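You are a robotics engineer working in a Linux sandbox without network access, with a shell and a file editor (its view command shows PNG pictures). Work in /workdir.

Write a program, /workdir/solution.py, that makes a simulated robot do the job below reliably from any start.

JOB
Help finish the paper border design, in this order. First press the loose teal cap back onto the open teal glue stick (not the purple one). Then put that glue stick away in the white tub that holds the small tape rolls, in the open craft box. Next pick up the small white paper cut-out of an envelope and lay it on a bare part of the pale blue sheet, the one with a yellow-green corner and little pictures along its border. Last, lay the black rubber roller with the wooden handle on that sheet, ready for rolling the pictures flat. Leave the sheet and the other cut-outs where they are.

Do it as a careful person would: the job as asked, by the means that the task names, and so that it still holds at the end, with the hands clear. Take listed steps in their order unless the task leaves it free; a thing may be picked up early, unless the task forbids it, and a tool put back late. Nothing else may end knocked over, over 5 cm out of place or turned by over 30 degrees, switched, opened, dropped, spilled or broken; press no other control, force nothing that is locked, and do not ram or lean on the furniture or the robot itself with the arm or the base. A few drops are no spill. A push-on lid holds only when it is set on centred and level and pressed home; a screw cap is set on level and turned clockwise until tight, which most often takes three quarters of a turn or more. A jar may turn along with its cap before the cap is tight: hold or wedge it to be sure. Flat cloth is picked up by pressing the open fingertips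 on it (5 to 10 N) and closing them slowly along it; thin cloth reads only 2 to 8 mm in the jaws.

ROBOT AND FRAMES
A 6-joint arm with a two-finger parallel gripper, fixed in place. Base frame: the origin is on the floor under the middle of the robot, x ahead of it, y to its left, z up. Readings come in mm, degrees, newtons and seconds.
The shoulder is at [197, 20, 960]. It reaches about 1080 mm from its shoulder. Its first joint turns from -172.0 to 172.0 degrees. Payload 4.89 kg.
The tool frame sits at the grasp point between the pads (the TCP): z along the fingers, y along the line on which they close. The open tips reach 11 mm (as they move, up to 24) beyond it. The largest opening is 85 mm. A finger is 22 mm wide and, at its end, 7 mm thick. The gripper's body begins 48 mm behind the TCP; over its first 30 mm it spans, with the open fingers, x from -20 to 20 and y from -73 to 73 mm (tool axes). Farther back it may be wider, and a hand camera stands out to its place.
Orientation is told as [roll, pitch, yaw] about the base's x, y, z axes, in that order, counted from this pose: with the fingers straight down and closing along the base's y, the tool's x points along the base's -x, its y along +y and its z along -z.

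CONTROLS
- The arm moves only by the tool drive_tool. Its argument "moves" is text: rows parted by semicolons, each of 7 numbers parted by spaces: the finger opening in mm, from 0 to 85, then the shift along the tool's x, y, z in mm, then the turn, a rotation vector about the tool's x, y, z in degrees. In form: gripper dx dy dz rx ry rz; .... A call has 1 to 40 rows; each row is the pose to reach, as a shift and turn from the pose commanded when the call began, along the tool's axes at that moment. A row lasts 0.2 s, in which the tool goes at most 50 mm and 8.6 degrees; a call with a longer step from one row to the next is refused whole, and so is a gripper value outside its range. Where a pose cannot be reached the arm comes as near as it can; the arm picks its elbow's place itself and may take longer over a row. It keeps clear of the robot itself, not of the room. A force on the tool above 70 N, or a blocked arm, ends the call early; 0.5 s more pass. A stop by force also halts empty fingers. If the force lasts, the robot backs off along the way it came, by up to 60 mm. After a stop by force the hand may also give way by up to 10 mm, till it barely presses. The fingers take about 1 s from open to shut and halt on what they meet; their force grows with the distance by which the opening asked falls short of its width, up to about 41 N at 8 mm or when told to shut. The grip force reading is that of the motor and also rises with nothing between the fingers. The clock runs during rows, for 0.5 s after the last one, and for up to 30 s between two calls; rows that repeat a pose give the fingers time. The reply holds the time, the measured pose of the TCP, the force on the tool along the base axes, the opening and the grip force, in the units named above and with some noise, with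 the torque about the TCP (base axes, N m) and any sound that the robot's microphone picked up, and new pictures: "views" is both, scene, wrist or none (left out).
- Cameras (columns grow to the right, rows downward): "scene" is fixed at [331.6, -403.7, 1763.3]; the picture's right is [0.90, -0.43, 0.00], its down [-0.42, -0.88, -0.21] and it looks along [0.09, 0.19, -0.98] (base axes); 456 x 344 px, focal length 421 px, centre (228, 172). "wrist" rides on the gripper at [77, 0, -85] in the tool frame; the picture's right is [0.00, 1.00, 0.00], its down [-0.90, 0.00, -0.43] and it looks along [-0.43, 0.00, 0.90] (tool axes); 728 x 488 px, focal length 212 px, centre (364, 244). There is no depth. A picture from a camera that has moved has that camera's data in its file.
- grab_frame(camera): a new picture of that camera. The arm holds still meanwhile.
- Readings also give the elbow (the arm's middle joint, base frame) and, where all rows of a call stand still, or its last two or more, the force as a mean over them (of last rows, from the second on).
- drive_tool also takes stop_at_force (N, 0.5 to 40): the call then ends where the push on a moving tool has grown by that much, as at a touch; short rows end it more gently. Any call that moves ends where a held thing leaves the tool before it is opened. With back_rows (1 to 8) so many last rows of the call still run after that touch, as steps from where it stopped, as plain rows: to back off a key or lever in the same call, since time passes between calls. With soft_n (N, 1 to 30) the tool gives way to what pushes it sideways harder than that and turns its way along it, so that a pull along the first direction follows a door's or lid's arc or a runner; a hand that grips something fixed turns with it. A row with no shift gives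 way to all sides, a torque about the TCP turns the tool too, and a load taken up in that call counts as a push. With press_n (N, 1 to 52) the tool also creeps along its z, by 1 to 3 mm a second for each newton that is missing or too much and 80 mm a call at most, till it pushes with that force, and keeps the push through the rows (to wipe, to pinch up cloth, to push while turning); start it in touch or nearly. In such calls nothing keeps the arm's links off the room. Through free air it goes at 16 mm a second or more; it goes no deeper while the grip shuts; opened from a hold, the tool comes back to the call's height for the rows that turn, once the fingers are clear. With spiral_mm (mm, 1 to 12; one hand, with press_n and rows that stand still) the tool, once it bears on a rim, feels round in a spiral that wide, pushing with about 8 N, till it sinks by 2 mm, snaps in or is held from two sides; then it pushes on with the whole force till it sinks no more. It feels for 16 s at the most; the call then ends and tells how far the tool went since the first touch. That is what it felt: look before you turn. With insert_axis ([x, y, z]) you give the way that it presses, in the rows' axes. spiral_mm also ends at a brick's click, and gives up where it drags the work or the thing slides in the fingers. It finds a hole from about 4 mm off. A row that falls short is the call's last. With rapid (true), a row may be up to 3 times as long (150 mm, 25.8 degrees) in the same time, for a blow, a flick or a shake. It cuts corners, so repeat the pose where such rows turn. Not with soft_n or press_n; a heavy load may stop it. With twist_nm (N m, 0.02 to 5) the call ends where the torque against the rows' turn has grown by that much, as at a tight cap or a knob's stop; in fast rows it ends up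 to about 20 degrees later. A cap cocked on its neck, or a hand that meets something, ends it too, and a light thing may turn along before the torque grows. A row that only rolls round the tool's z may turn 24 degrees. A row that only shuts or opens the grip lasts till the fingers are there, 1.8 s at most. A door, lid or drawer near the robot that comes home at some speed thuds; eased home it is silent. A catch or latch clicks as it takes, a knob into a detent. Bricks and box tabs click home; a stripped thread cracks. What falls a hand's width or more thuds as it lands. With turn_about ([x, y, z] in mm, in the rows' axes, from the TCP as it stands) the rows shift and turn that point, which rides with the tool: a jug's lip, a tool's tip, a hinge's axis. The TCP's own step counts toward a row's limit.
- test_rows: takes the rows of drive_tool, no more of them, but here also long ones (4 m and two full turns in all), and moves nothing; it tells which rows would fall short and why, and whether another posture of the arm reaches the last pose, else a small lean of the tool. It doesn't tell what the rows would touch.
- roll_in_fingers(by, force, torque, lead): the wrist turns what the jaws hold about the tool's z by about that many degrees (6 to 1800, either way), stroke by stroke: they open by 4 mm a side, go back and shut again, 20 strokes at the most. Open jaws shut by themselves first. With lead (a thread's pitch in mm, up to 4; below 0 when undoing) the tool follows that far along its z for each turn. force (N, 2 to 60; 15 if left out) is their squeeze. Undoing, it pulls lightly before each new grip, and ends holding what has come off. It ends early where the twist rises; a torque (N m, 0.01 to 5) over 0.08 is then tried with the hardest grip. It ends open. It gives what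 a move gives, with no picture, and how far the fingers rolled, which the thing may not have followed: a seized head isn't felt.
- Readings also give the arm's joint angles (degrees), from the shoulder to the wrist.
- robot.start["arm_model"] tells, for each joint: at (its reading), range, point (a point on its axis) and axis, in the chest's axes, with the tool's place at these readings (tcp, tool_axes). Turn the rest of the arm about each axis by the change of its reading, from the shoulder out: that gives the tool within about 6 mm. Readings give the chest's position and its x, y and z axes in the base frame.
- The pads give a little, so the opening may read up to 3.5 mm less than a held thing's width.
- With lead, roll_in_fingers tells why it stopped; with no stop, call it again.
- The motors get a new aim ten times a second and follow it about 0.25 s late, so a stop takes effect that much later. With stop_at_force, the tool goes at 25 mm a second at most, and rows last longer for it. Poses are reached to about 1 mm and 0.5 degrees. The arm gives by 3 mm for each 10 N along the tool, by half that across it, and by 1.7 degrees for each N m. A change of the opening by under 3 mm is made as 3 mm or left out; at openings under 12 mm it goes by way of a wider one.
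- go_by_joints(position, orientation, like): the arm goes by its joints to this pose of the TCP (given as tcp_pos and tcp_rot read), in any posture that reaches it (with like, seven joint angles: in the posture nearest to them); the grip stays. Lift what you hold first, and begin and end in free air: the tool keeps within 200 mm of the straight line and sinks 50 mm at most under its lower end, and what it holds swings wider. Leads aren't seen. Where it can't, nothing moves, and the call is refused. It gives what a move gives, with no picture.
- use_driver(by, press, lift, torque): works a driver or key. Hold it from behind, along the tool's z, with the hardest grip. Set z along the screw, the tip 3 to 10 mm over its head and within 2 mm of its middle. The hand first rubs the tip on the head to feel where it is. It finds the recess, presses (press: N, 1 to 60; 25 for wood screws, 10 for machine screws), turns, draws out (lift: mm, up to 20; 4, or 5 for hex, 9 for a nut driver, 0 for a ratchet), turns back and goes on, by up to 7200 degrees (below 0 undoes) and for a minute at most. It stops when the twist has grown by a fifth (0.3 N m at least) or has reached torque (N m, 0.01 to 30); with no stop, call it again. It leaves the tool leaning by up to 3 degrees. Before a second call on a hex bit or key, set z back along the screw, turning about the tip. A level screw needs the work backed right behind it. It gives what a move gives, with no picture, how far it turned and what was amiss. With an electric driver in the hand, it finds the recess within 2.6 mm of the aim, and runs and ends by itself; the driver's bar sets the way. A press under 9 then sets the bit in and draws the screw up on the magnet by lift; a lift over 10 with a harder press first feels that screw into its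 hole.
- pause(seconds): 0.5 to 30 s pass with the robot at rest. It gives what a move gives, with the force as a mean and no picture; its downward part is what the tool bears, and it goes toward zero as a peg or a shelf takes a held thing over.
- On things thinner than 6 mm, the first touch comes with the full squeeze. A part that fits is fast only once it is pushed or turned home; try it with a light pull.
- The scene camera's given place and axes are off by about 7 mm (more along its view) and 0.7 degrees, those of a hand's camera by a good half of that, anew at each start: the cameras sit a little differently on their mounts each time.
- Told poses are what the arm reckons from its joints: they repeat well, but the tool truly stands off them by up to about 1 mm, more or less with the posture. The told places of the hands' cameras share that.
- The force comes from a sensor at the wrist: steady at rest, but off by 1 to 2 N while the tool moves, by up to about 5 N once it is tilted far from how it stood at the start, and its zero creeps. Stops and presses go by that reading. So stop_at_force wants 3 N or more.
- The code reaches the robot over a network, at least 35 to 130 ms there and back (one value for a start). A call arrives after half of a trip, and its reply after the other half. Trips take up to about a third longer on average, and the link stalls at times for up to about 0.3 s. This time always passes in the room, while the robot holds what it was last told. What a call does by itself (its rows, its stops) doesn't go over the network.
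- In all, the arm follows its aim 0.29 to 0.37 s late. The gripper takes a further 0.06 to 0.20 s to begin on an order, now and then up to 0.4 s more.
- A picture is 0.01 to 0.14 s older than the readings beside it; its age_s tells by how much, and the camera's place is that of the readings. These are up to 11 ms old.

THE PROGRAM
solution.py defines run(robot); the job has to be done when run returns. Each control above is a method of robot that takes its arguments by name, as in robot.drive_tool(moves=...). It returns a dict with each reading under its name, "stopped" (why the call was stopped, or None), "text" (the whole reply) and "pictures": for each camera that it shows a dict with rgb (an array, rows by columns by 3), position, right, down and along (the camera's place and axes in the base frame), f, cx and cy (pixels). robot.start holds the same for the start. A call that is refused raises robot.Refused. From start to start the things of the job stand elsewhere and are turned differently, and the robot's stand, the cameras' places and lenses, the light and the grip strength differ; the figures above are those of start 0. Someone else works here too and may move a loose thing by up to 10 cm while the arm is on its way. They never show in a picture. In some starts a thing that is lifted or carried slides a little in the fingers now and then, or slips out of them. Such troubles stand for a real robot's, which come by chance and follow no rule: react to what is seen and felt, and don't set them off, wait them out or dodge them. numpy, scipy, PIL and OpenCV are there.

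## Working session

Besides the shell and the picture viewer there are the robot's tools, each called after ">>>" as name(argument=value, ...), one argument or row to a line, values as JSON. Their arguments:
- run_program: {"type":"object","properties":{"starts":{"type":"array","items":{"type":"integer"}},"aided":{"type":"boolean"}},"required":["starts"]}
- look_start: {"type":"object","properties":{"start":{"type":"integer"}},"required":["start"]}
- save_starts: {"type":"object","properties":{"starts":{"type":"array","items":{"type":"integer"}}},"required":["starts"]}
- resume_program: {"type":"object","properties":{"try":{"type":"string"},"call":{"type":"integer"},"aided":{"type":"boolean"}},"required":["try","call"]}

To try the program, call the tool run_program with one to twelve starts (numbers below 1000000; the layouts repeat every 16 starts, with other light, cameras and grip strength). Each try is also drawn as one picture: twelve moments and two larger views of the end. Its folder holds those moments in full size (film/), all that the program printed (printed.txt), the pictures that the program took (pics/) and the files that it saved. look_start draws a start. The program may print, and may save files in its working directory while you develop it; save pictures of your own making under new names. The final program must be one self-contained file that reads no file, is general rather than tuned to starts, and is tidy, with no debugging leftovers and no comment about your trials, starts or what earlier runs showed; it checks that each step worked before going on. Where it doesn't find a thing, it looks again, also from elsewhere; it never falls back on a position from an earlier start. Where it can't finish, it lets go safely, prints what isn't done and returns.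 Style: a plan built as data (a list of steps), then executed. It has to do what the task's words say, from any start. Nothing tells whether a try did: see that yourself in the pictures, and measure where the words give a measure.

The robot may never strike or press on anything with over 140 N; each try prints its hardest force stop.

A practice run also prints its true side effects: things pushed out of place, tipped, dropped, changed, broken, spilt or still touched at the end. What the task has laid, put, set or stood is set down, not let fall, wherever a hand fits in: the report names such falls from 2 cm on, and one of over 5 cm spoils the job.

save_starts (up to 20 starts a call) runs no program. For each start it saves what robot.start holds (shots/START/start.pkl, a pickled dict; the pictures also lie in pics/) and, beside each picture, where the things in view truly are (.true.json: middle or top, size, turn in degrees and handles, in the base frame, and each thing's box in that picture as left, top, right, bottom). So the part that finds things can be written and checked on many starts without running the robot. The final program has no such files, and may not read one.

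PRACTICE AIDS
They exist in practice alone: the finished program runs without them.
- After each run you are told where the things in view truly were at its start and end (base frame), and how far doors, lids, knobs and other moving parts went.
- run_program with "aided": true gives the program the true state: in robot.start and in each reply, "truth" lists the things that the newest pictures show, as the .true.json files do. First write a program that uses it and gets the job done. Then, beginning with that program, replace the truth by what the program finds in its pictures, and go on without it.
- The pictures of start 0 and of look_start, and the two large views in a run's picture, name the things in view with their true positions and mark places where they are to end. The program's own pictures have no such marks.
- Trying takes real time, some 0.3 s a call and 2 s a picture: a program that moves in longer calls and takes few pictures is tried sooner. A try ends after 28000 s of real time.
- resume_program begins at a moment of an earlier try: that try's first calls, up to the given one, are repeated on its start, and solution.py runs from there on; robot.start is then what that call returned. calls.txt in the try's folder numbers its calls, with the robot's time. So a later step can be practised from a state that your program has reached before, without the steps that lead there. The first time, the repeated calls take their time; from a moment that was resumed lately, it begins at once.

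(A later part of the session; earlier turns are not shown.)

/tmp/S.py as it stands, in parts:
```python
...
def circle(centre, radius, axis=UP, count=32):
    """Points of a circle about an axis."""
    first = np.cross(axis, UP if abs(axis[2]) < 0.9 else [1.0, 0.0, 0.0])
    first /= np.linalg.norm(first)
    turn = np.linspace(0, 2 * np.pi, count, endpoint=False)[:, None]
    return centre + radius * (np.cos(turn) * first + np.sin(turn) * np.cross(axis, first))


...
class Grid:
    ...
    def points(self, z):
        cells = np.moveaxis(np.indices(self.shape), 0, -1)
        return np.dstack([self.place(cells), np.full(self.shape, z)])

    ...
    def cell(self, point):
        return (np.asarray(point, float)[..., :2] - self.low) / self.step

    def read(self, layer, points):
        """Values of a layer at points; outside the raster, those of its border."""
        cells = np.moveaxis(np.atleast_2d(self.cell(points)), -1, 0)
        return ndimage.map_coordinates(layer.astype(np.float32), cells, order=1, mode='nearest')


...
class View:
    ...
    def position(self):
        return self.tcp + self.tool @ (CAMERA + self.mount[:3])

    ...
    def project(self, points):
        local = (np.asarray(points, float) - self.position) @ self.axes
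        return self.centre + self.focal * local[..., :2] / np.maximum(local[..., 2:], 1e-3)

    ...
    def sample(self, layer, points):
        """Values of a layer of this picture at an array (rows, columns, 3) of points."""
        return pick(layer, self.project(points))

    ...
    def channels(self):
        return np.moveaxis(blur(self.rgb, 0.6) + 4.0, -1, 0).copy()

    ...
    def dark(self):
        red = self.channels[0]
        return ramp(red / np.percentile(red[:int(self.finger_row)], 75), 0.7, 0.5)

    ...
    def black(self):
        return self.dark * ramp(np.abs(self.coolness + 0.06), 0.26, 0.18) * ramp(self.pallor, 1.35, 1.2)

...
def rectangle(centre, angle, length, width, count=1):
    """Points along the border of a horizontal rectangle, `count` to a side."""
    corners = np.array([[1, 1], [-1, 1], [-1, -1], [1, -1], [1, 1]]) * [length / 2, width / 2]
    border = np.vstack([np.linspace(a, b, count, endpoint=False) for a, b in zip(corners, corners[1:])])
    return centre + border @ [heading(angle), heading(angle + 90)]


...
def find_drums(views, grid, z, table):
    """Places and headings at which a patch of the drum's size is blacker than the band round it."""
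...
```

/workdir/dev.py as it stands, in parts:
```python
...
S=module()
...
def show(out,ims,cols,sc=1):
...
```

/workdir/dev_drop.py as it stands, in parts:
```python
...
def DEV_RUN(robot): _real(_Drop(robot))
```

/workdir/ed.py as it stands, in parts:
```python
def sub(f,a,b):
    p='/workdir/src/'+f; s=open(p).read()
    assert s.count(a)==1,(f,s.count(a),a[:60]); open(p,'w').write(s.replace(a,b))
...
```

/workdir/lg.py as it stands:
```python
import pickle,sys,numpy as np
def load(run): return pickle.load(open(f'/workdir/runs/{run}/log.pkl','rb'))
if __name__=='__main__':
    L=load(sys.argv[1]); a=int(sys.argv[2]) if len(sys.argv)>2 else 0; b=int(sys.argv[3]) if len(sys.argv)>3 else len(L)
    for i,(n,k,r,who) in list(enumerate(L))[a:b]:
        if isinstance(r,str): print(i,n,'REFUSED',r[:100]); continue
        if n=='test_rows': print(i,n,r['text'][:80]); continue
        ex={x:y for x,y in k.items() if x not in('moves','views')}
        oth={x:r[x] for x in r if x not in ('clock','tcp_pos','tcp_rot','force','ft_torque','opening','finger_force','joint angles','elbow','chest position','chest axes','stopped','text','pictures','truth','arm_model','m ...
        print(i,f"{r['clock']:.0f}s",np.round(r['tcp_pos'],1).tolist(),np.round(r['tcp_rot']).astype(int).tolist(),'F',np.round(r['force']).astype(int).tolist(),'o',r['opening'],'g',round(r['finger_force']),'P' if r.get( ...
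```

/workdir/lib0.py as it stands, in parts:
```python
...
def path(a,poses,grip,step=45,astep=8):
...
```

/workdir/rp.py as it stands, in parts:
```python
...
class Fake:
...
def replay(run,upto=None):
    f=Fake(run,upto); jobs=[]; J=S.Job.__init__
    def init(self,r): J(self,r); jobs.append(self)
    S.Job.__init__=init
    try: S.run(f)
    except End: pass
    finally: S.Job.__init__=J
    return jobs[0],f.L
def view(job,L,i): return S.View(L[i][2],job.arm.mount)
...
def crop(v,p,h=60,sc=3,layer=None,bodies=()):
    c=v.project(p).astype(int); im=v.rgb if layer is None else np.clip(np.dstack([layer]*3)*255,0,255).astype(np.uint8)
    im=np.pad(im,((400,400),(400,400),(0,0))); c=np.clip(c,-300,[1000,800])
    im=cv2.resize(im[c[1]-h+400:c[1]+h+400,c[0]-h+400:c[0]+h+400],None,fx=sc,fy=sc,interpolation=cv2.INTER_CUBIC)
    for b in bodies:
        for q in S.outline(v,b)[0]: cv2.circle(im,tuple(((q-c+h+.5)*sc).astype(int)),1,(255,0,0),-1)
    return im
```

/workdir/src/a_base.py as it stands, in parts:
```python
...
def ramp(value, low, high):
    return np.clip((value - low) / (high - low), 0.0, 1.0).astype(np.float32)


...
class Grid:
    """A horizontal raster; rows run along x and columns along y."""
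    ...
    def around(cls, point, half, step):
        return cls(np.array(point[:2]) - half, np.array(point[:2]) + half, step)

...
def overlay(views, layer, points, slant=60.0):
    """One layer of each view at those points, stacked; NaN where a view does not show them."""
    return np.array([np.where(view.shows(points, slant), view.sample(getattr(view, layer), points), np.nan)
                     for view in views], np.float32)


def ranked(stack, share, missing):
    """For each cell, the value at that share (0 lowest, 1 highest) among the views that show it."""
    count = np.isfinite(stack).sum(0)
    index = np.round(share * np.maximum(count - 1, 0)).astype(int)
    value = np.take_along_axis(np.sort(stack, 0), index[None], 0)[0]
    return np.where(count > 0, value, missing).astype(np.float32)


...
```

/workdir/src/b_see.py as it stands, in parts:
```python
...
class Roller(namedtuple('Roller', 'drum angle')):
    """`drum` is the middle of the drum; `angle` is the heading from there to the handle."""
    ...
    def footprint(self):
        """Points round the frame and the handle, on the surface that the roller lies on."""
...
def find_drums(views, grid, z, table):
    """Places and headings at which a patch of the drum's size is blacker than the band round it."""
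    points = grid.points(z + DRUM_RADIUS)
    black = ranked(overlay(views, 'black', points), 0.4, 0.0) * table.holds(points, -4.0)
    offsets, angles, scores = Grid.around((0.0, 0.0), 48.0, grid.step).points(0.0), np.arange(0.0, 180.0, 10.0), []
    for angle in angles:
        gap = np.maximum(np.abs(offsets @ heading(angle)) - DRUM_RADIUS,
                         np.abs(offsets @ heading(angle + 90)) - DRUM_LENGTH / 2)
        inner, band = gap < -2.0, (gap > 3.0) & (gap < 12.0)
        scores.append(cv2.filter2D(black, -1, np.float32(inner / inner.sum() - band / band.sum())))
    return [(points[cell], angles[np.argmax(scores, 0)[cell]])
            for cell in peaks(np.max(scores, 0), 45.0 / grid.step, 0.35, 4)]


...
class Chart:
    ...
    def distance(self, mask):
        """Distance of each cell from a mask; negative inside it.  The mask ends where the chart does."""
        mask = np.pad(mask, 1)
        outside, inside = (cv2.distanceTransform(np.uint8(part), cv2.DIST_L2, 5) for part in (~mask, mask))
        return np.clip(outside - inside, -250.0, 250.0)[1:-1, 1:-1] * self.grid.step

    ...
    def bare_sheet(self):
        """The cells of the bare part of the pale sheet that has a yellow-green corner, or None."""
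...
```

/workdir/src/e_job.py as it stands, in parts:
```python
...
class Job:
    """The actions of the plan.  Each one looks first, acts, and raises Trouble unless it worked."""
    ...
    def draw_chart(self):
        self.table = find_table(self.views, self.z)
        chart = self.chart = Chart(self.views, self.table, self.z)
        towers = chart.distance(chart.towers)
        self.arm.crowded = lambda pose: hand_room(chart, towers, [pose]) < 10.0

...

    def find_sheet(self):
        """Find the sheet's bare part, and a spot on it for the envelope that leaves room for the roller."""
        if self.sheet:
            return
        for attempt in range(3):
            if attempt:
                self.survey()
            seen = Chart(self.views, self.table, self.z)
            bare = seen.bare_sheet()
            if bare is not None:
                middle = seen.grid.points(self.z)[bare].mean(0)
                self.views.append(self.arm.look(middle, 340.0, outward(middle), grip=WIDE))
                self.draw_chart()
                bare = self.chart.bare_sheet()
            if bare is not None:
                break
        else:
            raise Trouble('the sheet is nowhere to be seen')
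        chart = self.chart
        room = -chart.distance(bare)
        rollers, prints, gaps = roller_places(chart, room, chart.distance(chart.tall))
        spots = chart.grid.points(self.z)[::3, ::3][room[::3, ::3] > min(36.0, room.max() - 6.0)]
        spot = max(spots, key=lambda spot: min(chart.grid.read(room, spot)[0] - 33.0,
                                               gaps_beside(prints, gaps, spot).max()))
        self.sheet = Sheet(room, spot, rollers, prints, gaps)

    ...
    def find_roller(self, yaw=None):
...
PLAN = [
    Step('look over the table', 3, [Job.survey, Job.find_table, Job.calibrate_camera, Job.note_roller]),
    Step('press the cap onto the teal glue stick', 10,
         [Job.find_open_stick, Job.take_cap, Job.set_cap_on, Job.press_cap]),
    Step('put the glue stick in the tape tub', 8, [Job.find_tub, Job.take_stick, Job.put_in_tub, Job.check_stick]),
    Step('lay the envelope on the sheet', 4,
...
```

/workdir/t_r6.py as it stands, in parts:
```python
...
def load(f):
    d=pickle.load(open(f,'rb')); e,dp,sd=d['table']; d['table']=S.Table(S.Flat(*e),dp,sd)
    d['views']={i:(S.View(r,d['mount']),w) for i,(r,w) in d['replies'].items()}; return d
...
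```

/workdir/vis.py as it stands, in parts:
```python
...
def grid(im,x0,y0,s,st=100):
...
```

View /workdir/runs/035_start9/film.png

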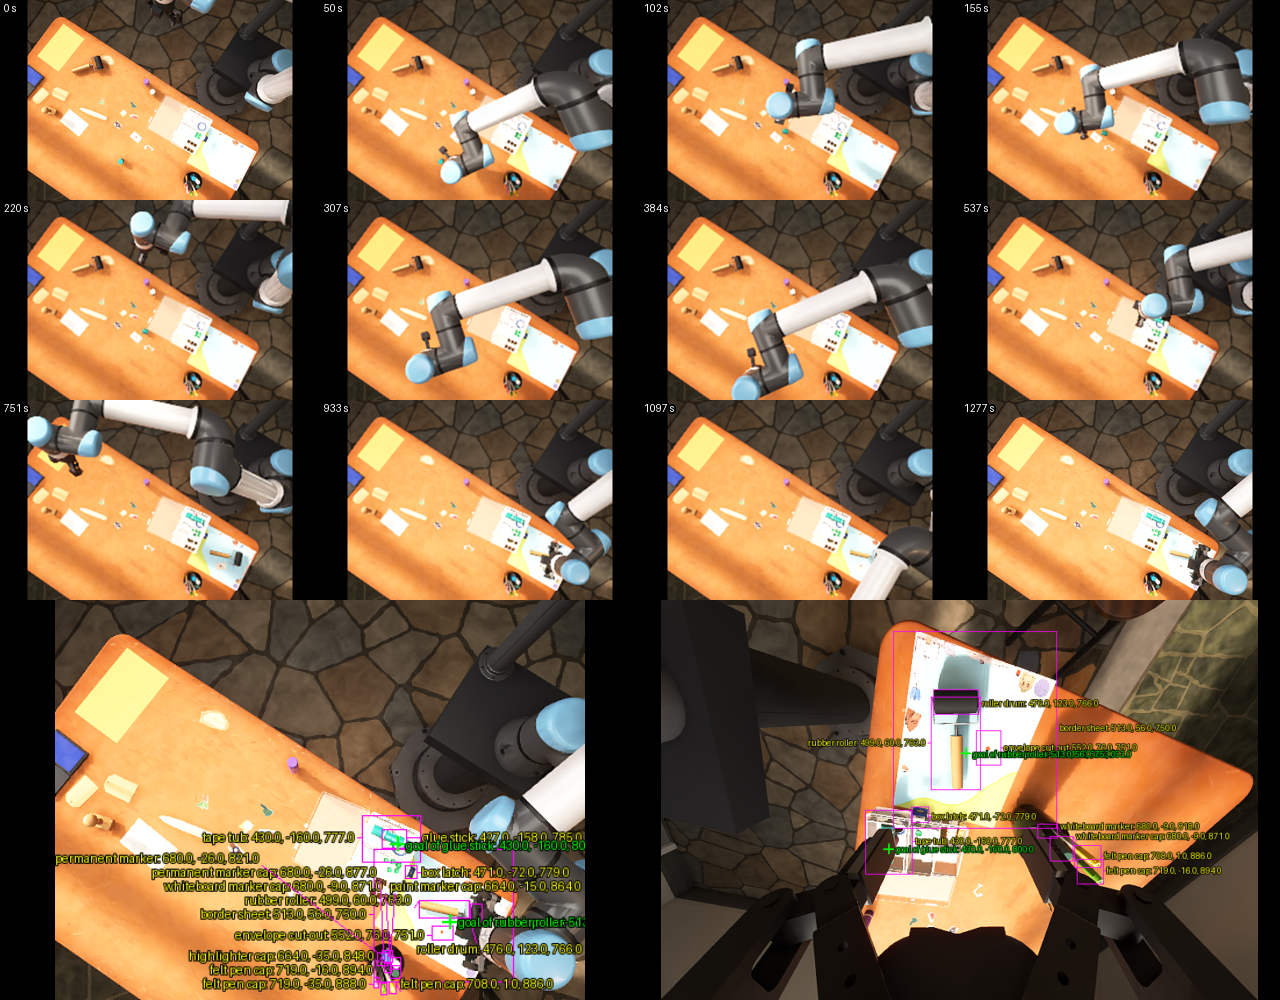

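```bash
cd /workdir && cat > e2.py <<'E'
from rp import *
job,L=replay('035_start9',14)
S.DEBUG=True
ims=[]
for i in (250,252,253):
    v=view(job,L,i); p=np.array([476.,123.,766.])
    g=S.Grid.around(p,120.,2.)
    print(i,S.find_drums([v],g,job.z,job.table))
    print(S.find_roller([v],g,job.z,job.table))
    ims.append(np.vstack([crop(v,np.array([499.,60,762]),100,2),crop(v,np.array([499.,60,762]),100,2,v.pallor)]))
cv2.imwrite('v/a.png',np.hstack(ims)[...,::-1])
E
python3 e2.py; grep -n "class View" -A150 src/a_base.py | head -190
```

```text
Done: look over the table.
250 [(array([474. , 125. , 765.4]), np.float64(110.0))]
    rol [475. 123. 110.] -0.02 -0.0 0.46 -0.033
    rol [475. 123. 290.] -0.11 0.31 0.45 0.384
Roller(drum=array([474.51577075, 122.67733291, 765.4       ]), angle=np.float64(290.0316599459768))
252 [(array([474. , 127. , 765.4]), np.float64(110.0)), (array([356. , 187. , 765.4]), np.float64(90.0))]
    rol [475. 123. 110.] -0.03 -0.0 0.5 -0.058
    rol [475. 123. 290.] -0.0 0.3 0.5 0.399
    rol [363. 193. 123.] -0.01 0.0 0.11 -0.005
    rol [361. 193. 296.] -0.01 0.05 0.1 -0.006
Roller(drum=array([474.75255958, 122.82093728, 765.4       ]), angle=np.float64(289.87491295005435))
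253 [(array([458. , 135. , 765.4]), np.float64(0.0)), (array([496. , 111. , 765.4]), np.float64(0.0))]
    rol [460. 136.  -2.] -0.01 -0.04 0.17 -0.008
    rol [459. 133. 175.] -0.0 0.01 0.19 -0.003
    rol [500. 112.   0.] -0.01 0.0 0.15 -0.004
    rol [502. 112. 184.] -0.02 0.01 0.14 -0.006
None
183:class View:
184-    """A wrist picture.  `mount` is the shared correction (shift, turn) of the camera's pose on the hand."""
185-
186-    def __init__(self, reply, mount):
187-        picture = reply['pictures']['wrist']
188-        self.rgb = np.asarray(picture['rgb'], np.uint8)
189-        self.focal = float(picture['f'])
190-        self.centre = np.array([picture['cx'], picture['cy']], float) - 0.5
191-        self.tcp, self.tool = np.array(reply['tcp_pos'], float), tool_axes(reply['tcp_rot'])
192-        self.mount = mount
193-
194-    @property
195-    def position(self):
196-        return self.tcp + self.tool @ (CAMERA + self.mount[:3])
197-
198-    @property
199-    def axes(self):
200-        return self.tool @ CAMERA_AXES @ Rotation.from_rotvec(self.mount[3:], degrees=True).as_matrix()
201-
202-    def project(self, points):
203-        local = (np.asarray(points, float) - self.position) @ self.axes
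204-        return self.centre + self.focal * local[..., :2] / np.maximum(local[..., 2:], 1e-3)
205-
206-    def locate(self, pixels, z):
207-        """The points at height z that those pixels show."""
208-        flat = (np.asarray(pixels, float) - self.centre) / self.focal
209-        rays = np.concatenate([flat, np.ones(flat.shape[:-1] + (1,))], -1) @ self.axes.T
210-        return self.position + rays * (z - self.position[2]) / np.minimum(rays[..., 2:], -1e-3)
211-
212-    @cached_property
213-    def finger_row(self):
214-        """The first row of the picture that the fingers can reach."""
215-        return self.project(self.tcp + self.tool @ [16.0, 0.0, TIP])[1]
216-
217-    def shows(self, points, slant=60.0):
218-        """Whether points are in the picture, clear of the fingers and not seen too slantwise."""
219-        pixels, ray = self.project(points), np.asarray(points, float) - self.position
220-        steep = np.hypot(ray[..., 0], ray[..., 1]) < -ray[..., 2] * np.tan(np.radians(slant))
221-        return (steep & (pixels[..., 0] > 1) & (pixels[..., 0] < self.rgb.shape[1] - 2)
222-                & (pixels[..., 1] > 1) & (pixels[..., 1] < self.finger_row))
223-
224-    def sample(self, layer, points):
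225-        """Values of a layer of this picture at an array (rows, columns, 3) of points."""
226-        return pick(layer, self.project(points))
227-
228-    @picture_layer
229-    def channels(self):
230-        return np.moveaxis(blur(self.rgb, 0.6) + 4.0, -1, 0).copy()
231-
232-    @picture_layer
233-    def unred(self):
234-        """High on black and teal, low on wood and white."""
235-        return 1.0 - self.channels[0] / 255.0
236-
237-    @picture_layer
238-    def blue(self):
239-        """High on white, low on wood and on the floor."""
240-        return self.channels[2] / 255.0
241-
242-    @picture_layer
243-    def light(self):
244-        return np.log(self.channels[1])
245-
246-    @picture_layer
247-    def warmth(self):
248-        """Red minus blue: near 1 for the table top, much less for the floor."""
249-        excess = self.channels[0] - self.channels[2]
250-        return excess / max(float(np.percentile(excess[:int(self.finger_row)], 92)), 100.0)
251-
252-    @picture_layer
253-    def pallor(self):
254-        """Blue over green: about 0.5 for wood, about 1 for white and grey, more for blue and purple."""
255-        _, green, blue = self.channels
256-        return blue / green
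257-
258-    @picture_layer
259-    def coolness(self):
260-        """Green against red: negative for wood, zero for white and black, positive for teal."""
261-        red, green, _ = self.channels
262-        return (green - red) / (green + red)
263-
264-    @picture_layer
265-    def tint(self):
266-        """Sets the whole glue stick, white neck included, off against wood and against purple."""
267-        return np.minimum(self.coolness, 0.08)
268-
269-    @picture_layer
270-    def teal(self):
271-        vivid = np.maximum(ramp(self.coolness, 0.1, 0.2), ramp(self.coolness, 0.0, 0.12) * ramp(self.unred, 0.45, 0.6))
272-        return vivid * ramp(self.pallor, 0.5, 0.65) * ramp(self.pallor, 1.12, 1.04)
273-
274-    @picture_layer
275-    def aqua(self):
276-        """The cap's own hue, as against leaf green and against blue."""
277-        red, green, blue = self.channels
278-        hue = (blue - red) / np.maximum(green - red, 1.0)
279-        return ramp(self.coolness, 0.08, 0.16) * ramp(hue, 0.66, 0.78) * ramp(hue, 1.3, 1.15)
280-
281-    @picture_layer
282-    def white(self):
283-        return ramp(self.pallor, 0.65, 0.8) * ramp(self.coolness, 0.1, 0.05) * (1.0 - self.dark)
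284-
285-    @picture_layer
286-    def navy(self):
287-        return ramp(self.pallor, 1.1, 1.3) * ramp(self.coolness, -0.03, 0.05)
288-
289-    @picture_layer
290-    def purple(self):
291-        return ramp(self.pallor, 1.1, 1.3) * ramp(self.coolness, 0.03, -0.03)
292-
293-    @picture_layer
294-    def lime(self):
295-        return ramp(self.pallor, 0.8, 0.7) * ramp(self.coolness, -0.07, -0.03) * ramp(self.unred, 0.6, 0.45)
296-
297-    @picture_layer
298-    def dark(self):
299-        red = self.channels[0]
300-        return ramp(red / np.percentile(red[:int(self.finger_row)], 75), 0.7, 0.5)
301-
302-    @picture_layer
303-    def black(self):
304-        return self.dark * ramp(np.abs(self.coolness + 0.06), 0.26, 0.18) * ramp(self.pallor, 1.35, 1.2)
305-
306-    @picture_layer
307-    def deep(self):
308-        """Dark or strongly coloured: neither wood nor paper."""
309-        return np.maximum.reduce([self.dark, self.teal, ramp(self.pallor, 1.1, 1.25)])
310-
311-
312-def pick(layer, pixels):
313-    pixels = np.asarray(pixels, np.float32)
314-    return cv2.remap(layer, pixels[..., 0], pixels[..., 1], cv2.INTER_LINEAR, borderMode=cv2.BORDER_REPLICATE)
315-
316-
317-def overlay(views, layer, points, slant=60.0):
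318-    """One layer of each view at those points, stacked; NaN where a view does not show them."""
319-    return np.array([np.where(view.shows(points, slant), view.sample(getattr(view, layer), points), np.nan)
320-                     for view in views], np.float32)
321-
322-
323-def ranked(stack, share, missing):
324-    """For each cell, the value at that share (0 lowest, 1 highest) among the views that show it."""
325-    count = np.isfinite(stack).sum(0)
326-    index = np.round(share * np.maximum(count - 1, 0)).astype(int)
327-    value = np.take_along_axis(np.sort(stack, 0), index[None], 0)[0]
328-    return np.where(count > 0, value, missing).astype(np.float32)
329-
330-
331-# ---------------------------------------------------------------- camera calibration
332-
333-def texture(view, points, sigma):
```

View /workdir/v/a.png

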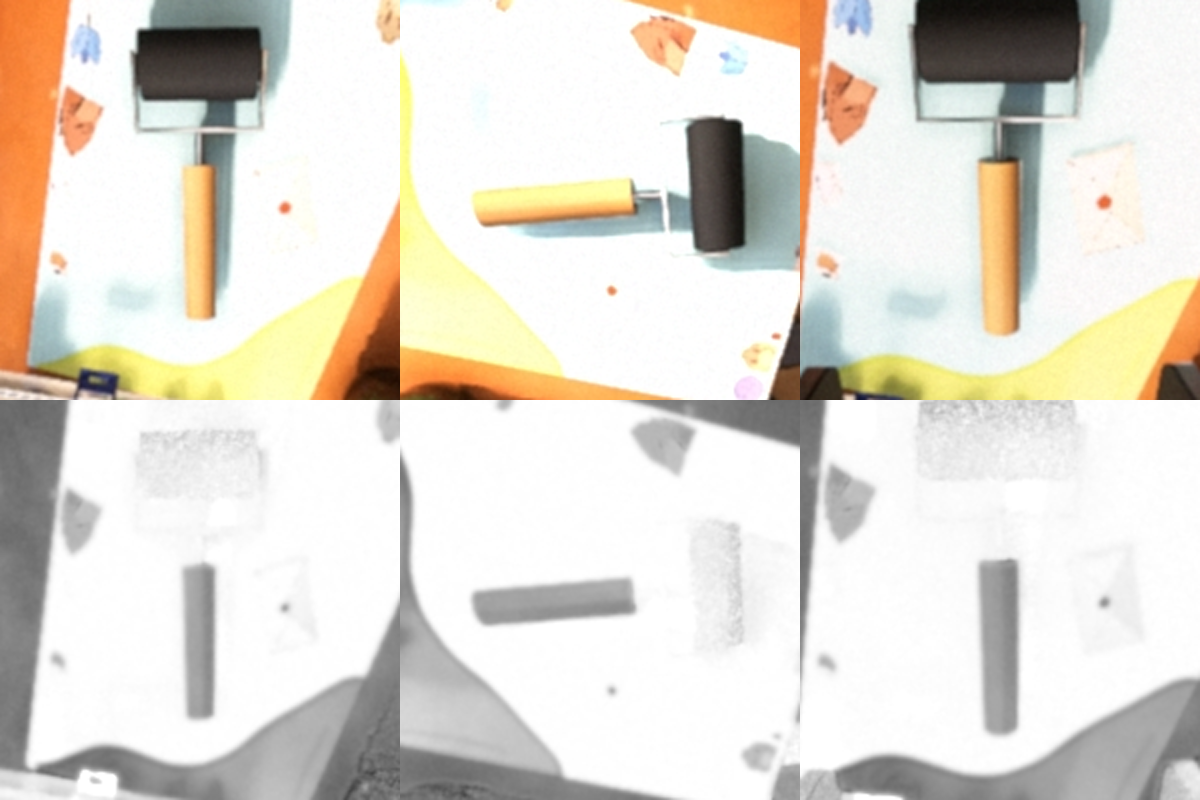

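```bash
cd /workdir && cat > e2.py <<'E'
from rp import *
import pickle
job,L=replay('035_start9',14)
v=view(job,L,253); p=np.array([476.,123.,766.])
a=np.hstack([v.rgb[:300,200:530],np.dstack([np.uint8(255*v.black[:300,200:530])]*3),np.dstack([np.uint8(255*v.dark[:300,200:530])]*3)])
cv2.imwrite('v/a.png',a[...,::-1])
print(job.table, v.finger_row, v.project(p))
g=S.Grid.around(p,170.,2.); print(S.find_drums([v],g,job.z,job.table))
print([(i,w) for i,(n,k,r,w) in enumerate(L) if 'find_sheet' in w])
E
python3 e2.py; grep -n "def find_sheet" -A32 src/e_job.py; grep -n "def find_bare\|def bare_part\|def find_sheet" -A40 src/b_see.py | head -70
```

```text
Done: look over the table.
Table(edge=Flat(centre=array([ 3.48965621e+02, -4.27359631e-14,  7.49400000e+02]), angle=np.float64(180.0)), depth=np.float64(735.9999999999998), sides=(np.float64(-196.05061222282544), np.float64(957.9493877771746))) 254.634854674482 [361.47039181 116.97082749]
[(array([458. , 135. , 765.4]), np.float64(0.0)), (array([348. , 121. , 765.4]), np.float64(0.0)), (array([350. ,  23. , 765.4]), np.float64(0.0)), (array([352. , -21. , 765.4]), np.float64(0.0))]
[(189, 'look<find_sheet')]
513:    def find_sheet(self):
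514-        """Find the sheet's bare part, and a spot on it for the envelope that leaves room for the roller."""
515-        if self.sheet:
516-            return
517-        for attempt in range(3):
518-            if attempt:
519-                self.survey()
520-            seen = Chart(self.views, self.table, self.z)
521-            bare = seen.bare_sheet()
522-            if bare is not None:
523-                middle = seen.grid.points(self.z)[bare].mean(0)
524-                self.views.append(self.arm.look(middle, 340.0, outward(middle), grip=WIDE))
525-                self.draw_chart()
526-                bare = self.chart.bare_sheet()
527-            if bare is not None:
528-                break
529-        else:
530-            raise Trouble('the sheet is nowhere to be seen')
531-        chart = self.chart
532-        room = -chart.distance(bare)
533-        rollers, prints, gaps = roller_places(chart, room, chart.distance(chart.tall))
534-        spots = chart.grid.points(self.z)[::3, ::3][room[::3, ::3] > min(36.0, room.max() - 6.0)]
535-        spot = max(spots, key=lambda spot: min(chart.grid.read(room, spot)[0] - 33.0,
536-                                               gaps_beside(prints, gaps, spot).max()))
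537-        self.sheet = Sheet(room, spot, rollers, prints, gaps)
538-
539-    def find_envelope(self):
540-        def guess():
541-            found = find_envelope(self.views, self.chart.grid, self.z)
542-            return [found.centre] if found else []
543-
544-        def close_look(point):
545-            view = self.arm.look(point, 235.0, np.clip(self.arm.pose.angles[2], swing(point) - 90, swing(point) + 90),
```

View /workdir/v/a.png

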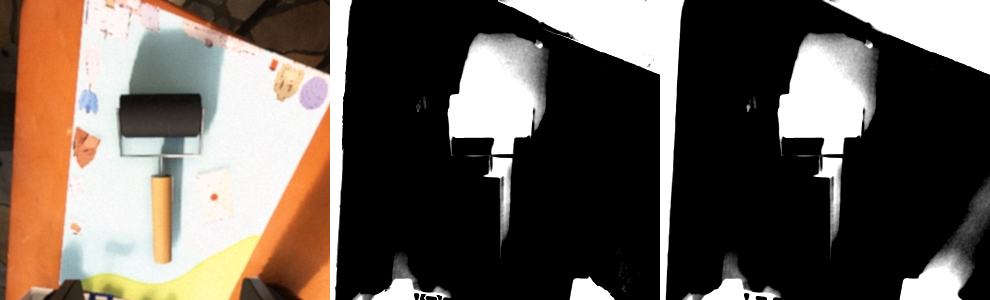

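```bash
cd /workdir && cat > e2.py <<'E'
from rp import *
import pickle
job,L=replay('035_start9',14)
print([(i,w) for i,(n,k,r,w) in enumerate(L[:240]) if 'survey' in w])
job.views.append(view(job,L,189)); job.draw_chart(); ch=job.chart
bare=ch.bare_sheet(); room=-ch.distance(bare)
r=S.Roller(np.array([474.5,122.7,765.4]),290.)
print(ch.grid.read(room,r.footprint()).round())
pts=ch.grid.points(job.z)
v=job.views[-1]
im=np.dstack([v.sample(c,pts) for c in v.channels]).clip(0,255).astype(np.uint8)
im2=im.copy(); im2[bare]=im2[bare]//2+np.uint8([0,100,0])
for q in r.footprint():
    c=ch.grid.cell(q).astype(int); cv2.circle(im2,(int(c[1]),int(c[0])),1,(255,0,0),-1)
c=ch.grid.cell(np.array([513,56,750.])).astype(int); h=int(200/ch.grid.step)
a=np.hstack([x[max(c[0]-h,0):c[0]+h,max(c[1]-h,0):c[1]+h] for x in (im,im2)])
cv2.imwrite('v/a.png',cv2.resize(a,None,fx=3,fy=3)[...,::-1])
E
python3 e2.py; grep -n "def bare_sheet" -A36 src/b_see.py; cat t_r6.py t_sh2.py
```

```text
Done: look over the table.
[(1, 'look<survey'), (2, 'look<survey'), (3, 'look<survey'), (4, 'look<survey'), (5, 'look<survey'), (6, 'look<survey')]
[73. 63. 48. 34. 40. 38. 14. 16. 16. 19. 41. 65. 20. 36. 53. 71. 63. 58.
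 53. 48. 42. 53. 42. 18. 20. 24. 26. 23.]
495:    def bare_sheet(self):
496-        """The cells of the bare part of the pale sheet that has a yellow-green corner, or None."""
497-        points = self.grid.points(self.z)
498-        detail = []
499-        for view in self.views:
500-            plan = view.sample(np.log(view.channels).transpose(1, 2, 0).copy(), points)
501-            edges = np.abs(blur(plan, 0.8) - blur(plan, 2.5)).max(-1)
502-            detail.append(np.where(view.shows(points), edges, np.nan))
503-        plain = ranked(np.array(detail), 0.5, 1.0) < 0.025
504-        pale = plain & (self.pallor > 0.82) & (self.pallor < 1.25) & self.top
505-        lime = ranked(overlay(self.views, 'lime', points), 0.5, 0.0) > 0.5
506-        labels, count = ndimage.label(opened(pale, 9))
507-        best, best_fit = None, 0.0
508-        for part in (labels == label for label in range(1, count + 1)):
509-            distance = self.distance(part)
510-            corner = min((lime & (distance < 20.0)).sum(), 150)
511-            if distance.min() < -45.0 and corner > 30 and -distance.min() * corner > best_fit:
512-                best, best_fit = part, -distance.min() * corner
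513-        return best
from dev import *
import os
def load(f):
    d=pickle.load(open(f,'rb')); e,dp,sd=d['table']; d['table']=S.Table(S.Flat(*e),dp,sd)
    d['views']={i:(S.View(r,d['mount']),w) for i,(r,w) in d['replies'].items()}; return d
if __name__=='__main__':
  for f in sorted(glob.glob('v/rol_*.pkl')):
    if len(sys.argv)>1 and not any(a in f for a in sys.argv[1:]): continue
    d=load(f); z=d['z']; T=d['table']
    V=[v for i,(v,w) in d['views'].items() if i<17]
    def fmt(r): return None if r is None else (*r.drum[:2].round().astype(int).tolist(),round(r.angle%360))
    t=time.time(); r=S.find_roller(V,S.Grid.under(V,2.),z,T); line=f'{f[6:-4]} survey {fmt(r)} {[p[:2].round().tolist() for p,a in S.find_drums(V,S.Grid.under(V,2.),z,T)]} |'
    sv=[]
    for i,(v,w) in d['views'].items():
        if i<17: continue
        if 'survey' in w:
            sv.append(v)
            if i+1 not in d['views'] or 'survey' not in d['views'][i+1][1]:
                line+=f' S{i}:{fmt(S.find_roller(sv[-8:],S.Grid.under(V,2.),z,T))}'; sv=[]
            continue
        line+=f' {i}:{fmt(S.find_roller([v],S.Grid.around(v.position,170.,2.),z,T))}'
    print(line.replace(', ',','),flush=True)
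from t_r6 import *
ims=[]
for f in sorted(glob.glob('v/rol_*.pkl')):
    if len(sys.argv)>1 and not any(a in f for a in sys.argv[1:]): continue
    d=load(f); z=d['z']; T=d['table']
    V=[v for i,(v,w) in d['views'].items() if i<14]
    c=S.Chart(V,T,z); b=c.bare_sheet()
    room=-c.distance(b); ro,pr,g=S.roller_places(c,room,c.distance(c.tall))
    print(f[6:-4],'area',b.sum()*4,'room',room.max().round(),'gap',g.max().round(),flush=True)
    pts=c.grid.points(z); rgb=np.dstack([S.ranked(np.array([np.where(v.shows(pts),v.sample(v.channels[k],pts),np.nan) for v in V]),.5,0) for k in range(3)]).clip(0,255).astype(np.uint8)
    rgb[b&(cv2.erode(np.uint8(b),S.disc(1))==0)]=(255,0,0)
    for p in c.grid.cell(pr[g.argmax()]): cv2.circle(rgb,(int(p[1]),int(p[0])),1,(0,0,0),-1)
    r0,c0=c.grid.cell(np.array([330,-200.])).astype(int)
    ims.append(rgb[r0:r0+230,c0:c0+250])
show('v/a.png',ims,5,1.2 if len(ims)>5 else 2)
```

View /workdir/v/a.png

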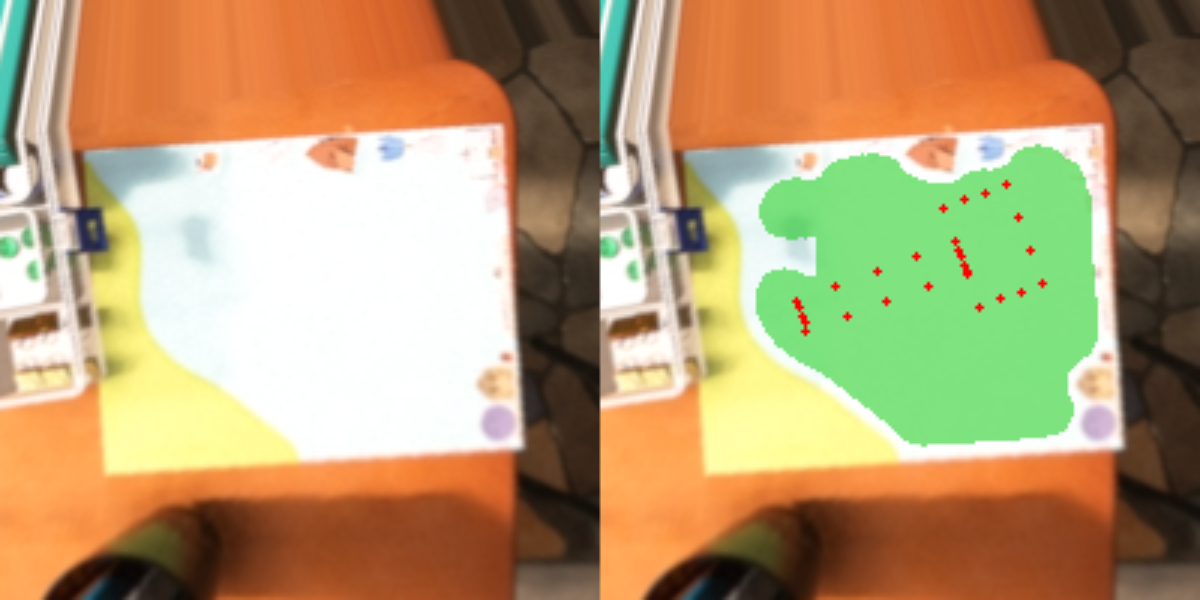

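```bash
cd /workdir && cat dev.py; cat > e2.py <<'E'
from rp import *
import rp
exec(open('dev_drop.py').read(),S.__dict__)
f=Fake('035_start9',251); f.log=[]
jobs=[]; J=S.Job.__init__
def init(self,r): J(self,r); jobs.append(self)
S.Job.__init__=init
C=S.Job.check_roller
def chk(self):
    S.DEBUG=True; print('goal',self.places['roller'],self.table,self.z); C(self)
S.PLAN[4].actions[2]=chk
try: S.DEV_RUN(f)
except End: pass
E
time python3 e2.py 2>&1 | tail -20
```

```text
import pickle, numpy as np, cv2, glob, time, sys, types
def module():
    src=''.join(open(f).read()+'\n\n' for f in sorted(glob.glob('/workdir/src/[a-y]_*.py')))
    m=types.ModuleType('S'); open('/tmp/S.py','w').write(src); exec(compile(src,'/tmp/S.py','exec'),m.__dict__); return m
S=module()
STARTS=[1,2,4,7,9,10,13,14]
def things(l):
    t=l.get('truth') or []; return t['things'] if isinstance(t,dict) else t
def data(s,cal=True):
    L=pickle.load(open(f'/workdir/runs/012_start{s}/log.pkl','rb')); mount=np.zeros(6); V={}; T={}
    for l in L:
        if l.get('pictures'): V.setdefault(l['tag'],[]).append(S.View(l,mount))
        if l['tag']=='touch': T['touch']=l
        for t in things(l): T.setdefault(t['name'],[]); T[t['name']]+=[t] if t not in T[t['name']] else []
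    o=np.array(T['envelope cut-out'][0]['centre'])-[715,-304,750]; o[2]=0
    if cal: mount[:]=pickle.load(open('/workdir/v/mounts.pkl','rb'))[s]
    return V,T,o,mount
def show(out,ims,cols,sc=1):
    r=[]
    for im in ims:
        im=np.nan_to_num(np.asarray(im))
        if im.dtype!=np.uint8: im=np.clip(im*255,0,255).astype(np.uint8)
        if im.ndim==2: im=np.dstack([im]*3)
        r.append(cv2.resize(im,None,fx=sc,fy=sc,interpolation=cv2.INTER_CUBIC if sc>1 else cv2.INTER_AREA) if sc!=1 else im)
    H=max(i.shape[0] for i in r)+2;W=max(i.shape[1] for i in r)+2
    o=np.full((-(-len(r)//cols)*H,cols*W,3),90,np.uint8)
    for k,i in enumerate(r): o[k//cols*H:k//cols*H+i.shape[0],k%cols*W:k%cols*W+i.shape[1]]=i
    cv2.imwrite(out,o[...,::-1])
def surveys():
    for run,d in pickle.load(open('/workdir/v/surveys.pkl','rb')).items():
        d['views']=[S.View(r,d['mount']) for r in d['replies']]; yield run,d
DROP roller ['follow', 'carry', 'lay_roller', 'attempt'] [ 741. -230.  808.] call 0
Trouble: a move ended early: the held thing left the tool.
Trouble: the roller is not in the fingers.
goal Roller(drum=array([474.96562127, 122.05061222, 765.4       ]), angle=290) Table(edge=Flat(centre=array([ 349.79836298, -363.76164332,  749.4       ]), angle=np.float64(179.89764501314838)), depth=np.float64(735.9999999999998), sides=array([-559.81208568,  594.18791432])) 749.4
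    rol [459. 136.  -7.] -0.03 0.0 0.22 -0.028
    rol [460. 135. 175.] -0.0 0.0 0.22 -0.003
    rol [502. 111.   3.] -0.0 0.0 0.17 -0.002
    rol [502. 111. 184.] -0.02 0.02 0.16 -0.009
Traceback (most recent call last):
  File "/tmp/S.py", line 2076, in attempt
    action(job)
    ~~~~~~^^^^^
  File "/workdir/e2.py", line 10, in chk
    S.DEBUG=True; print('goal',self.places['roller'],self.table,self.z); C(self)
                                                                         ~^^^^^^
  File "/tmp/S.py", line 2028, in check_roller
    raise Trouble('the roller does not lie on the sheet')
S.Trouble: the roller does not lie on the sheet

Trouble: the roller does not lie on the sheet.
real	1m1.683s
user	1m0.662s
sys	0m1.291s
```

```bash
cd /workdir && ls v/rol_*; grep -l "rol_" *.py; cat t_r5.py | head -30; grep -n "'black'\|\.black" src/*.py
```

```text
v/rol_025_start0.pkl
v/rol_025_start1.pkl
v/rol_025_start2.pkl
v/rol_025_start3.pkl
v/rol_026_start1.pkl
v/rol_026_start3.pkl
v/rol_026_start4.pkl
v/rol_026_start8.pkl
v/rol_029_start109.pkl
v/rol_029_start110.pkl
v/rol_029_start111.pkl
v/rol_029_start112.pkl
v/rol_029_start113.pkl
v/rol_029_start114.pkl
v/rol_029_start115.pkl
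v/rol_029_start116.pkl
v/rol_032_start200.pkl
v/rol_032_start201.pkl
v/rol_032_start202.pkl
v/rol_032_start204.pkl
t_r5.py
t_r6.py
t_r7.py
t_sh.py
t_sh2.py
from rp import *
import sys,os,io,contextlib
# cache: calibrated state and all wrist views per run
out={}
for d in sorted(glob.glob('runs/02[569]_start*')):
    run=os.path.basename(d)
    with contextlib.redirect_stdout(io.StringIO()):
        job,L=replay(run,17)
    if job.table is None: print(run,'no table'); continue
    idx=[i for i,(n,k,r,w) in enumerate(L) if isinstance(r,dict) and r.get('pictures',{}).get('wrist') and i>0]
    keep=[i for i in idx if 'find_roller' in L[i][3] or 'check_roller' in L[i][3] or i<17]
    out[run]=dict(z=job.z,table=(tuple(job.table.edge),job.table.depth,job.table.sides),mount=job.arm.mount.copy(),
        replies={i:(dict(tcp_pos=L[i][2]['tcp_pos'],tcp_rot=L[i][2]['tcp_rot'],pictures={'wrist':L[i][2]['pictures']['wrist']}),L[i][3]) for i in keep})
    pickle.dump(out[run],open(f'v/rol_{run}.pkl','wb')); print(run,len(keep),flush=True); out={}
src/b_see.py:306:    black = ranked(overlay(views, 'black', points), 0.4, 0.0) * table.holds(points, -4.0)
src/b_see.py:457:        wood &= ranked(overlay(views, 'black', points), 0.5, 1.0) < 0.5
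```

```bash
cd /workdir && cat > t_r8.py <<'E'
from rp import *
import sys,os,io,contextlib
for d in sorted(sum((glob.glob('runs/'+a) for a in sys.argv[1:]),[])):
    run=os.path.basename(d)
    with contextlib.redirect_stdout(io.StringIO()):
        job,L=replay(run,14)
    if job.table is None: print(run,'no table'); continue
    idx=[i for i,(n,k,r,w) in enumerate(L) if isinstance(r,dict) and r.get('pictures',{}).get('wrist') and i>0]
    keep=[i for i in idx if 'find_roller' in L[i][3] or 'check_roller' in L[i][3] or i<14][:36]
    out=dict(z=job.z,table=(tuple(job.table.edge),job.table.depth,job.table.sides),mount=job.arm.mount.copy(),
        replies={i:(dict(tcp_pos=L[i][2]['tcp_pos'],tcp_rot=L[i][2]['tcp_rot'],pictures={'wrist':L[i][2]['pictures']['wrist']}),L[i][3]) for i in keep})
    pickle.dump(out,open(f'v/rol_{run}.pkl','wb')); print(run,len(keep),flush=True)
E
(python3 t_r8.py '035_*' > /dev/null &  python3 t_r8.py '033_start20[5-9]' 033_start210 >/dev/null; wait)
cat > t_r9.py <<'E'
# drum's and band's relative brightness in the close views
from t_r6 import *
for f in sorted(glob.glob('v/rol_*.pkl'))[int(sys.argv[1])::2]:
    d=load(f); z=d['z']; T=d['table']; line=f[6:-4]
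    for i,(v,w) in d['views'].items():
        if i<17 or 'survey' in w: continue
        r=S.find_roller([v],S.Grid.around(v.position,170.,2.),z,T)
        if r is None: line+=' -'; continue
        red=v.channels[0]; rel=red/np.percentile(red[:int(v.finger_row)],75)
        core=S.rectangle(r.drum,r.angle,24.,50.,8); x=v.sample(rel,core[None])[0]
        band=v.sample(rel,S.rectangle(r.drum,r.angle,46.,76.,8)[None])[0]
        line+=f' {np.median(x):.2f}/{np.percentile(x,90):.2f}|{np.percentile(band,15):.2f}'
    print(line[:260],flush=True)
E
python3 t_r9.py 0 > v/o0.txt & python3 t_r9.py 1 > v/o1.txt; wait; sort v/o0.txt v/o1.txt
```

```text
025_start0 0.18/0.30|0.48 0.17/0.29|0.54 0.19/0.24|0.47 0.17/0.23|0.48 0.17/0.23|0.48 0.18/0.25|0.48 0.17/0.22|0.45 0.28/0.32|0.73
025_start1 0.26/0.34|0.63 0.26/0.35|0.65 0.33/0.38|0.64
025_start2 0.29/0.37|0.69 0.29/0.35|0.72 0.30/0.38|0.69
025_start3 0.23/0.35|0.67 0.22/0.33|0.59 0.32/0.38|0.63
026_start1 0.25/0.34|0.63 0.26/0.35|0.65 0.32/0.37|0.64
026_start3 0.23/0.36|0.69 0.22/0.33|0.59 0.32/0.37|0.62
026_start4 0.36/0.45|0.50 0.35/0.43|0.52 0.26/0.52|0.30
026_start8 0.18/0.29|0.63 0.15/0.24|0.57 0.26/0.33|0.59 0.21/0.28|0.55 0.26/0.35|0.67 0.26/0.33|0.78 0.26/0.34|0.78
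029_start109 0.32/0.38|0.66 0.35/0.41|0.69 0.26/0.35|0.62 0.28/0.36|0.62 0.28/0.50|0.51
029_start110 0.40/0.48|0.92 0.37/0.45|0.82 0.32/0.38|0.60
029_start111 0.37/0.45|0.57 0.37/0.44|0.60 0.36/0.45|0.67 0.39/0.46|0.71 - 0.36/0.43|0.70 0.27/0.55|0.51
029_start112 0.24/0.35|0.50 0.23/0.32|0.44 0.30/0.37|0.61 0.32/0.36|0.73 - 0.27/0.34|0.66 0.30/0.37|0.70 0.30/0.35|0.65 0.30/0.38|0.64 0.32/0.37|0.74 - 0.31/0.36|0.65 0.27/0.47|0.52
029_start113 0.40/0.49|0.60 0.38/0.49|0.57 0.40/0.50|0.57 0.40/0.50|0.61 0.39/0.49|0.57 0.39/0.49|0.61 0.40/0.51|0.60 0.40/0.49|0.56 0.41/0.52|0.66 0.40/0.50|0.61 0.38/0.49|0.58 0.39/0.49|0.61 0.41/0.51|0.60 0.42/0.52|0.66 0.40/0.50|0.62 0.31/0.54|0.54
029_start114 0.43/0.48|0.78 0.38/0.44|0.68 0.33/0.41|0.61
029_start115 0.21/0.36|0.74 0.21/0.32|0.65 0.29/0.38|0.68
029_start116 0.34/0.40|0.57 0.33/0.40|0.57 0.32/0.40|0.59 0.33/0.40|0.60 0.31/0.39|0.17 0.33/0.40|0.58 0.27/0.56|0.49
032_start200
032_start201
032_start202
032_start204
033_start205
033_start206 0.31/0.37|0.73 0.28/0.33|0.66 0.20/0.28|0.52 0.18/0.22|0.55 0.19/0.23|0.54 0.33/0.44|0.66
033_start207 0.27/0.35|0.44 0.22/0.32|0.48 0.31/0.37|0.66
033_start208 0.19/0.32|0.43 0.18/0.28|0.47 0.32/0.38|0.66
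033_start209 0.36/0.46|0.51 0.36/0.46|0.53 0.28/0.57|0.44 0.28/0.47|0.36 0.32/0.54|0.50 0.29/0.57|0.47
033_start210 0.37/0.41|0.67 0.31/0.41|0.66 0.34/0.41|0.61
035_start10 0.30/0.39|0.51 0.34/0.40|0.71 0.30/0.41|0.50 0.30/0.39|0.54 0.34/0.40|0.71 0.25/0.32|0.62 0.24/0.31|0.72 0.25/0.30|0.58 0.24/0.31|0.73 0.30/0.43|0.65
035_start11 0.29/0.56|0.39 0.32/0.45|0.45 0.35/0.44|0.54 0.33/0.47|0.46 0.32/0.46|0.52 0.24/0.42|0.36 0.27/0.37|0.40 0.29/0.43|0.56 0.26/0.57|0.46
035_start12 0.27/0.39|0.76 0.28/0.39|0.75 0.30/0.39|0.78 0.26/0.35|0.74 0.23/0.30|0.58 0.26/0.29|0.63 0.25/0.30|0.68 0.30/0.39|0.57
035_start13 0.47/0.53|0.79 0.46/0.55|0.82 0.21/0.24|0.38 0.20/0.24|0.43 0.21/0.25|0.42 0.28/0.57|0.41
035_start14 0.33/0.39|0.73 0.28/0.35|0.64 0.24/0.29|0.47 0.26/0.33|0.70 0.22/0.27|0.59 0.24/0.28|0.40 0.27/0.32|0.51 0.24/0.29|0.53 0.27/0.31|0.45 0.28/0.34|0.57 0.25/0.30|0.59 0.25/0.33|0.62 0.22/0.29|0.63 0.24/0.32|0.66 0.35/0.39|0.67
035_start9 0.40/0.46|0.76 0.36/0.42|0.68 0.34/0.40|0.58 0.36/0.43|0.63 0.36/0.42|0.67 0.37/0.42|0.70 0.38/0.42|0.69 - 0.30/0.35|0.55 - - - -
```

```bash
cd /workdir && (python3 t_r6.py 025 026 029 032 > v/old0.txt & python3 t_r6.py 033 035 > v/old1.txt; wait)
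cat > e1.py <<'E'
from ed import *
sub('a_base.py',"""    @picture_layer
    def dark(self):
        red = self.channels[0]
        return ramp(red / np.percentile(red[:int(self.finger_row)], 75), 0.7, 0.5)
""","""    @picture_layer
    def shade(self):
        \"\"\"Brightness as a share of that of the lit table.\"\"\"
        red = self.channels[0]
        return red / np.percentile(red[:int(self.finger_row)], 75)

    @picture_layer
    def dark(self):
        return ramp(self.shade, 0.7, 0.5)
""")
sub('a_base.py',"""    @picture_layer
    def deep(self):""","""    @picture_layer
    def rubber(self):
        \"\"\"Black by degrees, which sets the drum off against its own shadow.\"\"\"
        return self.black * ramp(self.shade, 0.75, 0.15)

    @picture_layer
    def deep(self):""")
sub('b_see.py',"""    black = ranked(overlay(views, 'black', points), 0.4, 0.0) * table""","""    black = ranked(overlay(views, 'rubber', points), 0.4, 0.0) * table""")
sub('b_see.py',"45.0 / grid.step, 0.35, 4)]","45.0 / grid.step, 0.18, 4)]")
E
python3 e1.py; (python3 t_r6.py 025 026 029 032 > v/new0.txt & python3 t_r6.py 033 035 > v/new1.txt; wait)
cat > e2.py <<'E'
import re
for k in '01':
    for a,b in zip(open(f'v/old{k}.txt'),open(f'v/new{k}.txt')):
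        def P(l):
            d=dict(re.findall(r'(S?\d+):(None|\([^)]*\))',l)); d['s']=re.search(r'survey (None|\([^)]*\))',l).group(1); return {k:eval(v) for k,v in d.items()}
        A,B=P(a),P(b); out=[]
        for q in A:
            x,y=A[q],B[q]
            if (x is None)!=(y is None) or (x and max(abs(x[0]-y[0]),abs(x[1]-y[1]),abs((x[2]-y[2]+180)%360-180))>2): out.append((q,x,y))
        print(a.split()[0],out,'none:',[q for q in B if B[q] is None])
E
python3 e2.py
```

```text
025_start0 [] none: []
025_start1 [] none: []
025_start2 [] none: []
025_start3 [] none: []
026_start1 [] none: []
026_start3 [] none: []
026_start4 [] none: []
026_start8 [] none: []
029_start109 [] none: []
029_start110 [] none: []
029_start111 [] none: ['165']
029_start112 [] none: ['86', '108']
029_start113 [] none: []
029_start114 [] none: []
029_start115 [] none: []
029_start116 [('101', (579, -680, 306), None)] none: ['101']
032_start200 [] none: []
032_start201 [] none: []
032_start202 [] none: ['s']
032_start204 [] none: []
033_start205 [] none: []
033_start206 [] none: []
033_start207 [] none: []
033_start208 [] none: []
033_start209 [] none: []
033_start210 [] none: []
035_start10 [] none: []
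035_start11 [('186', (540, -1, 75), None)] none: ['186']
035_start12 [] none: []
035_start13 [] none: []
035_start14 [] none: []
035_start9 [('250', None, (474, 123, 290)), ('253', None, (475, 123, 290)), ('263', None, (474, 123, 290)), ('270', None, (475, 123, 290))] none: ['254']
```

```bash
cd /workdir && cat > e2.py <<'E'
from t_r6 import *
from rp import crop
ims=[]
S.DEBUG=True
for run,i,p in (('029_start116',101,(579,-680)),('035_start11',186,(540,-1)),('029_start111',165,None),('029_start112',86,None)):
    d=load(f'v/rol_{run}.pkl'); v=d['views'][i][0]; p=np.array([*(v.position[:2] if p is None else p),766.])
    g=S.Grid.around(v.position,170.,2.)
    print(run,S.find_drums([v],g,d['z'],d['table'])); S.find_roller([v],g,d['z'],d['table'])
    ims+=[crop(v,p,100,2),crop(v,p,100,2,v.black),crop(v,p,100,2,v.rubber)]
show('v/a.png',ims,6,0.6)
E
python3 e2.py
```

```text
029_start116 [(array([ 577.3208644 , -679.06881066,  790.52470023]), np.float64(130.0)), (array([ 449.3208644 , -833.06881066,  790.52470023]), np.float64(0.0)), (array([ 453.3208644 , -785.06881066,  790.52470023]), np.float64(0.0))]
    rol [ 440. -835.    1.] -0.03 0.01 0.1 -0.01
    rol [ 440. -832.  181.] -0.02 -0.0 0.1 -0.006
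    rol [ 448. -785.   16.] -0.02 0.0 0.02 -0.002
    rol [ 447. -786.  194.] -0.04 -0.0 0.02 -0.004
035_start11 [(array([541.37742331,   3.98768424, 765.5       ]), np.float64(70.0)), (array([717.37742331, -30.01231576, 765.5       ]), np.float64(0.0)), (array([529.37742331, 197.98768424, 765.5       ]), np.float64(100.0)), (array([665.37742331, 187.98768424, 765.5       ]), np.float64(90.0))]
    rol [542.   4.  61.] -0.01 -0.03 0.28 -0.012
    rol [540.   2. 248.] -0.01 0.05 0.3 -0.008
    rol [542. 207.  92.] -0.01 0.01 0.22 -0.012
    rol [540. 206. 271.] -0.0 -0.03 0.22 -0.0
    rol [666. 189.  93.] -0.01 -0.01 0.05 -0.001
    rol [668. 213. 274.] -0.0 0.21 0.1 0.043
029_start111 [(array([ 436.60368281, -547.87985094,  766.        ]), np.float64(160.0))]
029_start112 [(array([ 687.86590072, -327.87215214,  765.6       ]), np.float64(0.0))]
```

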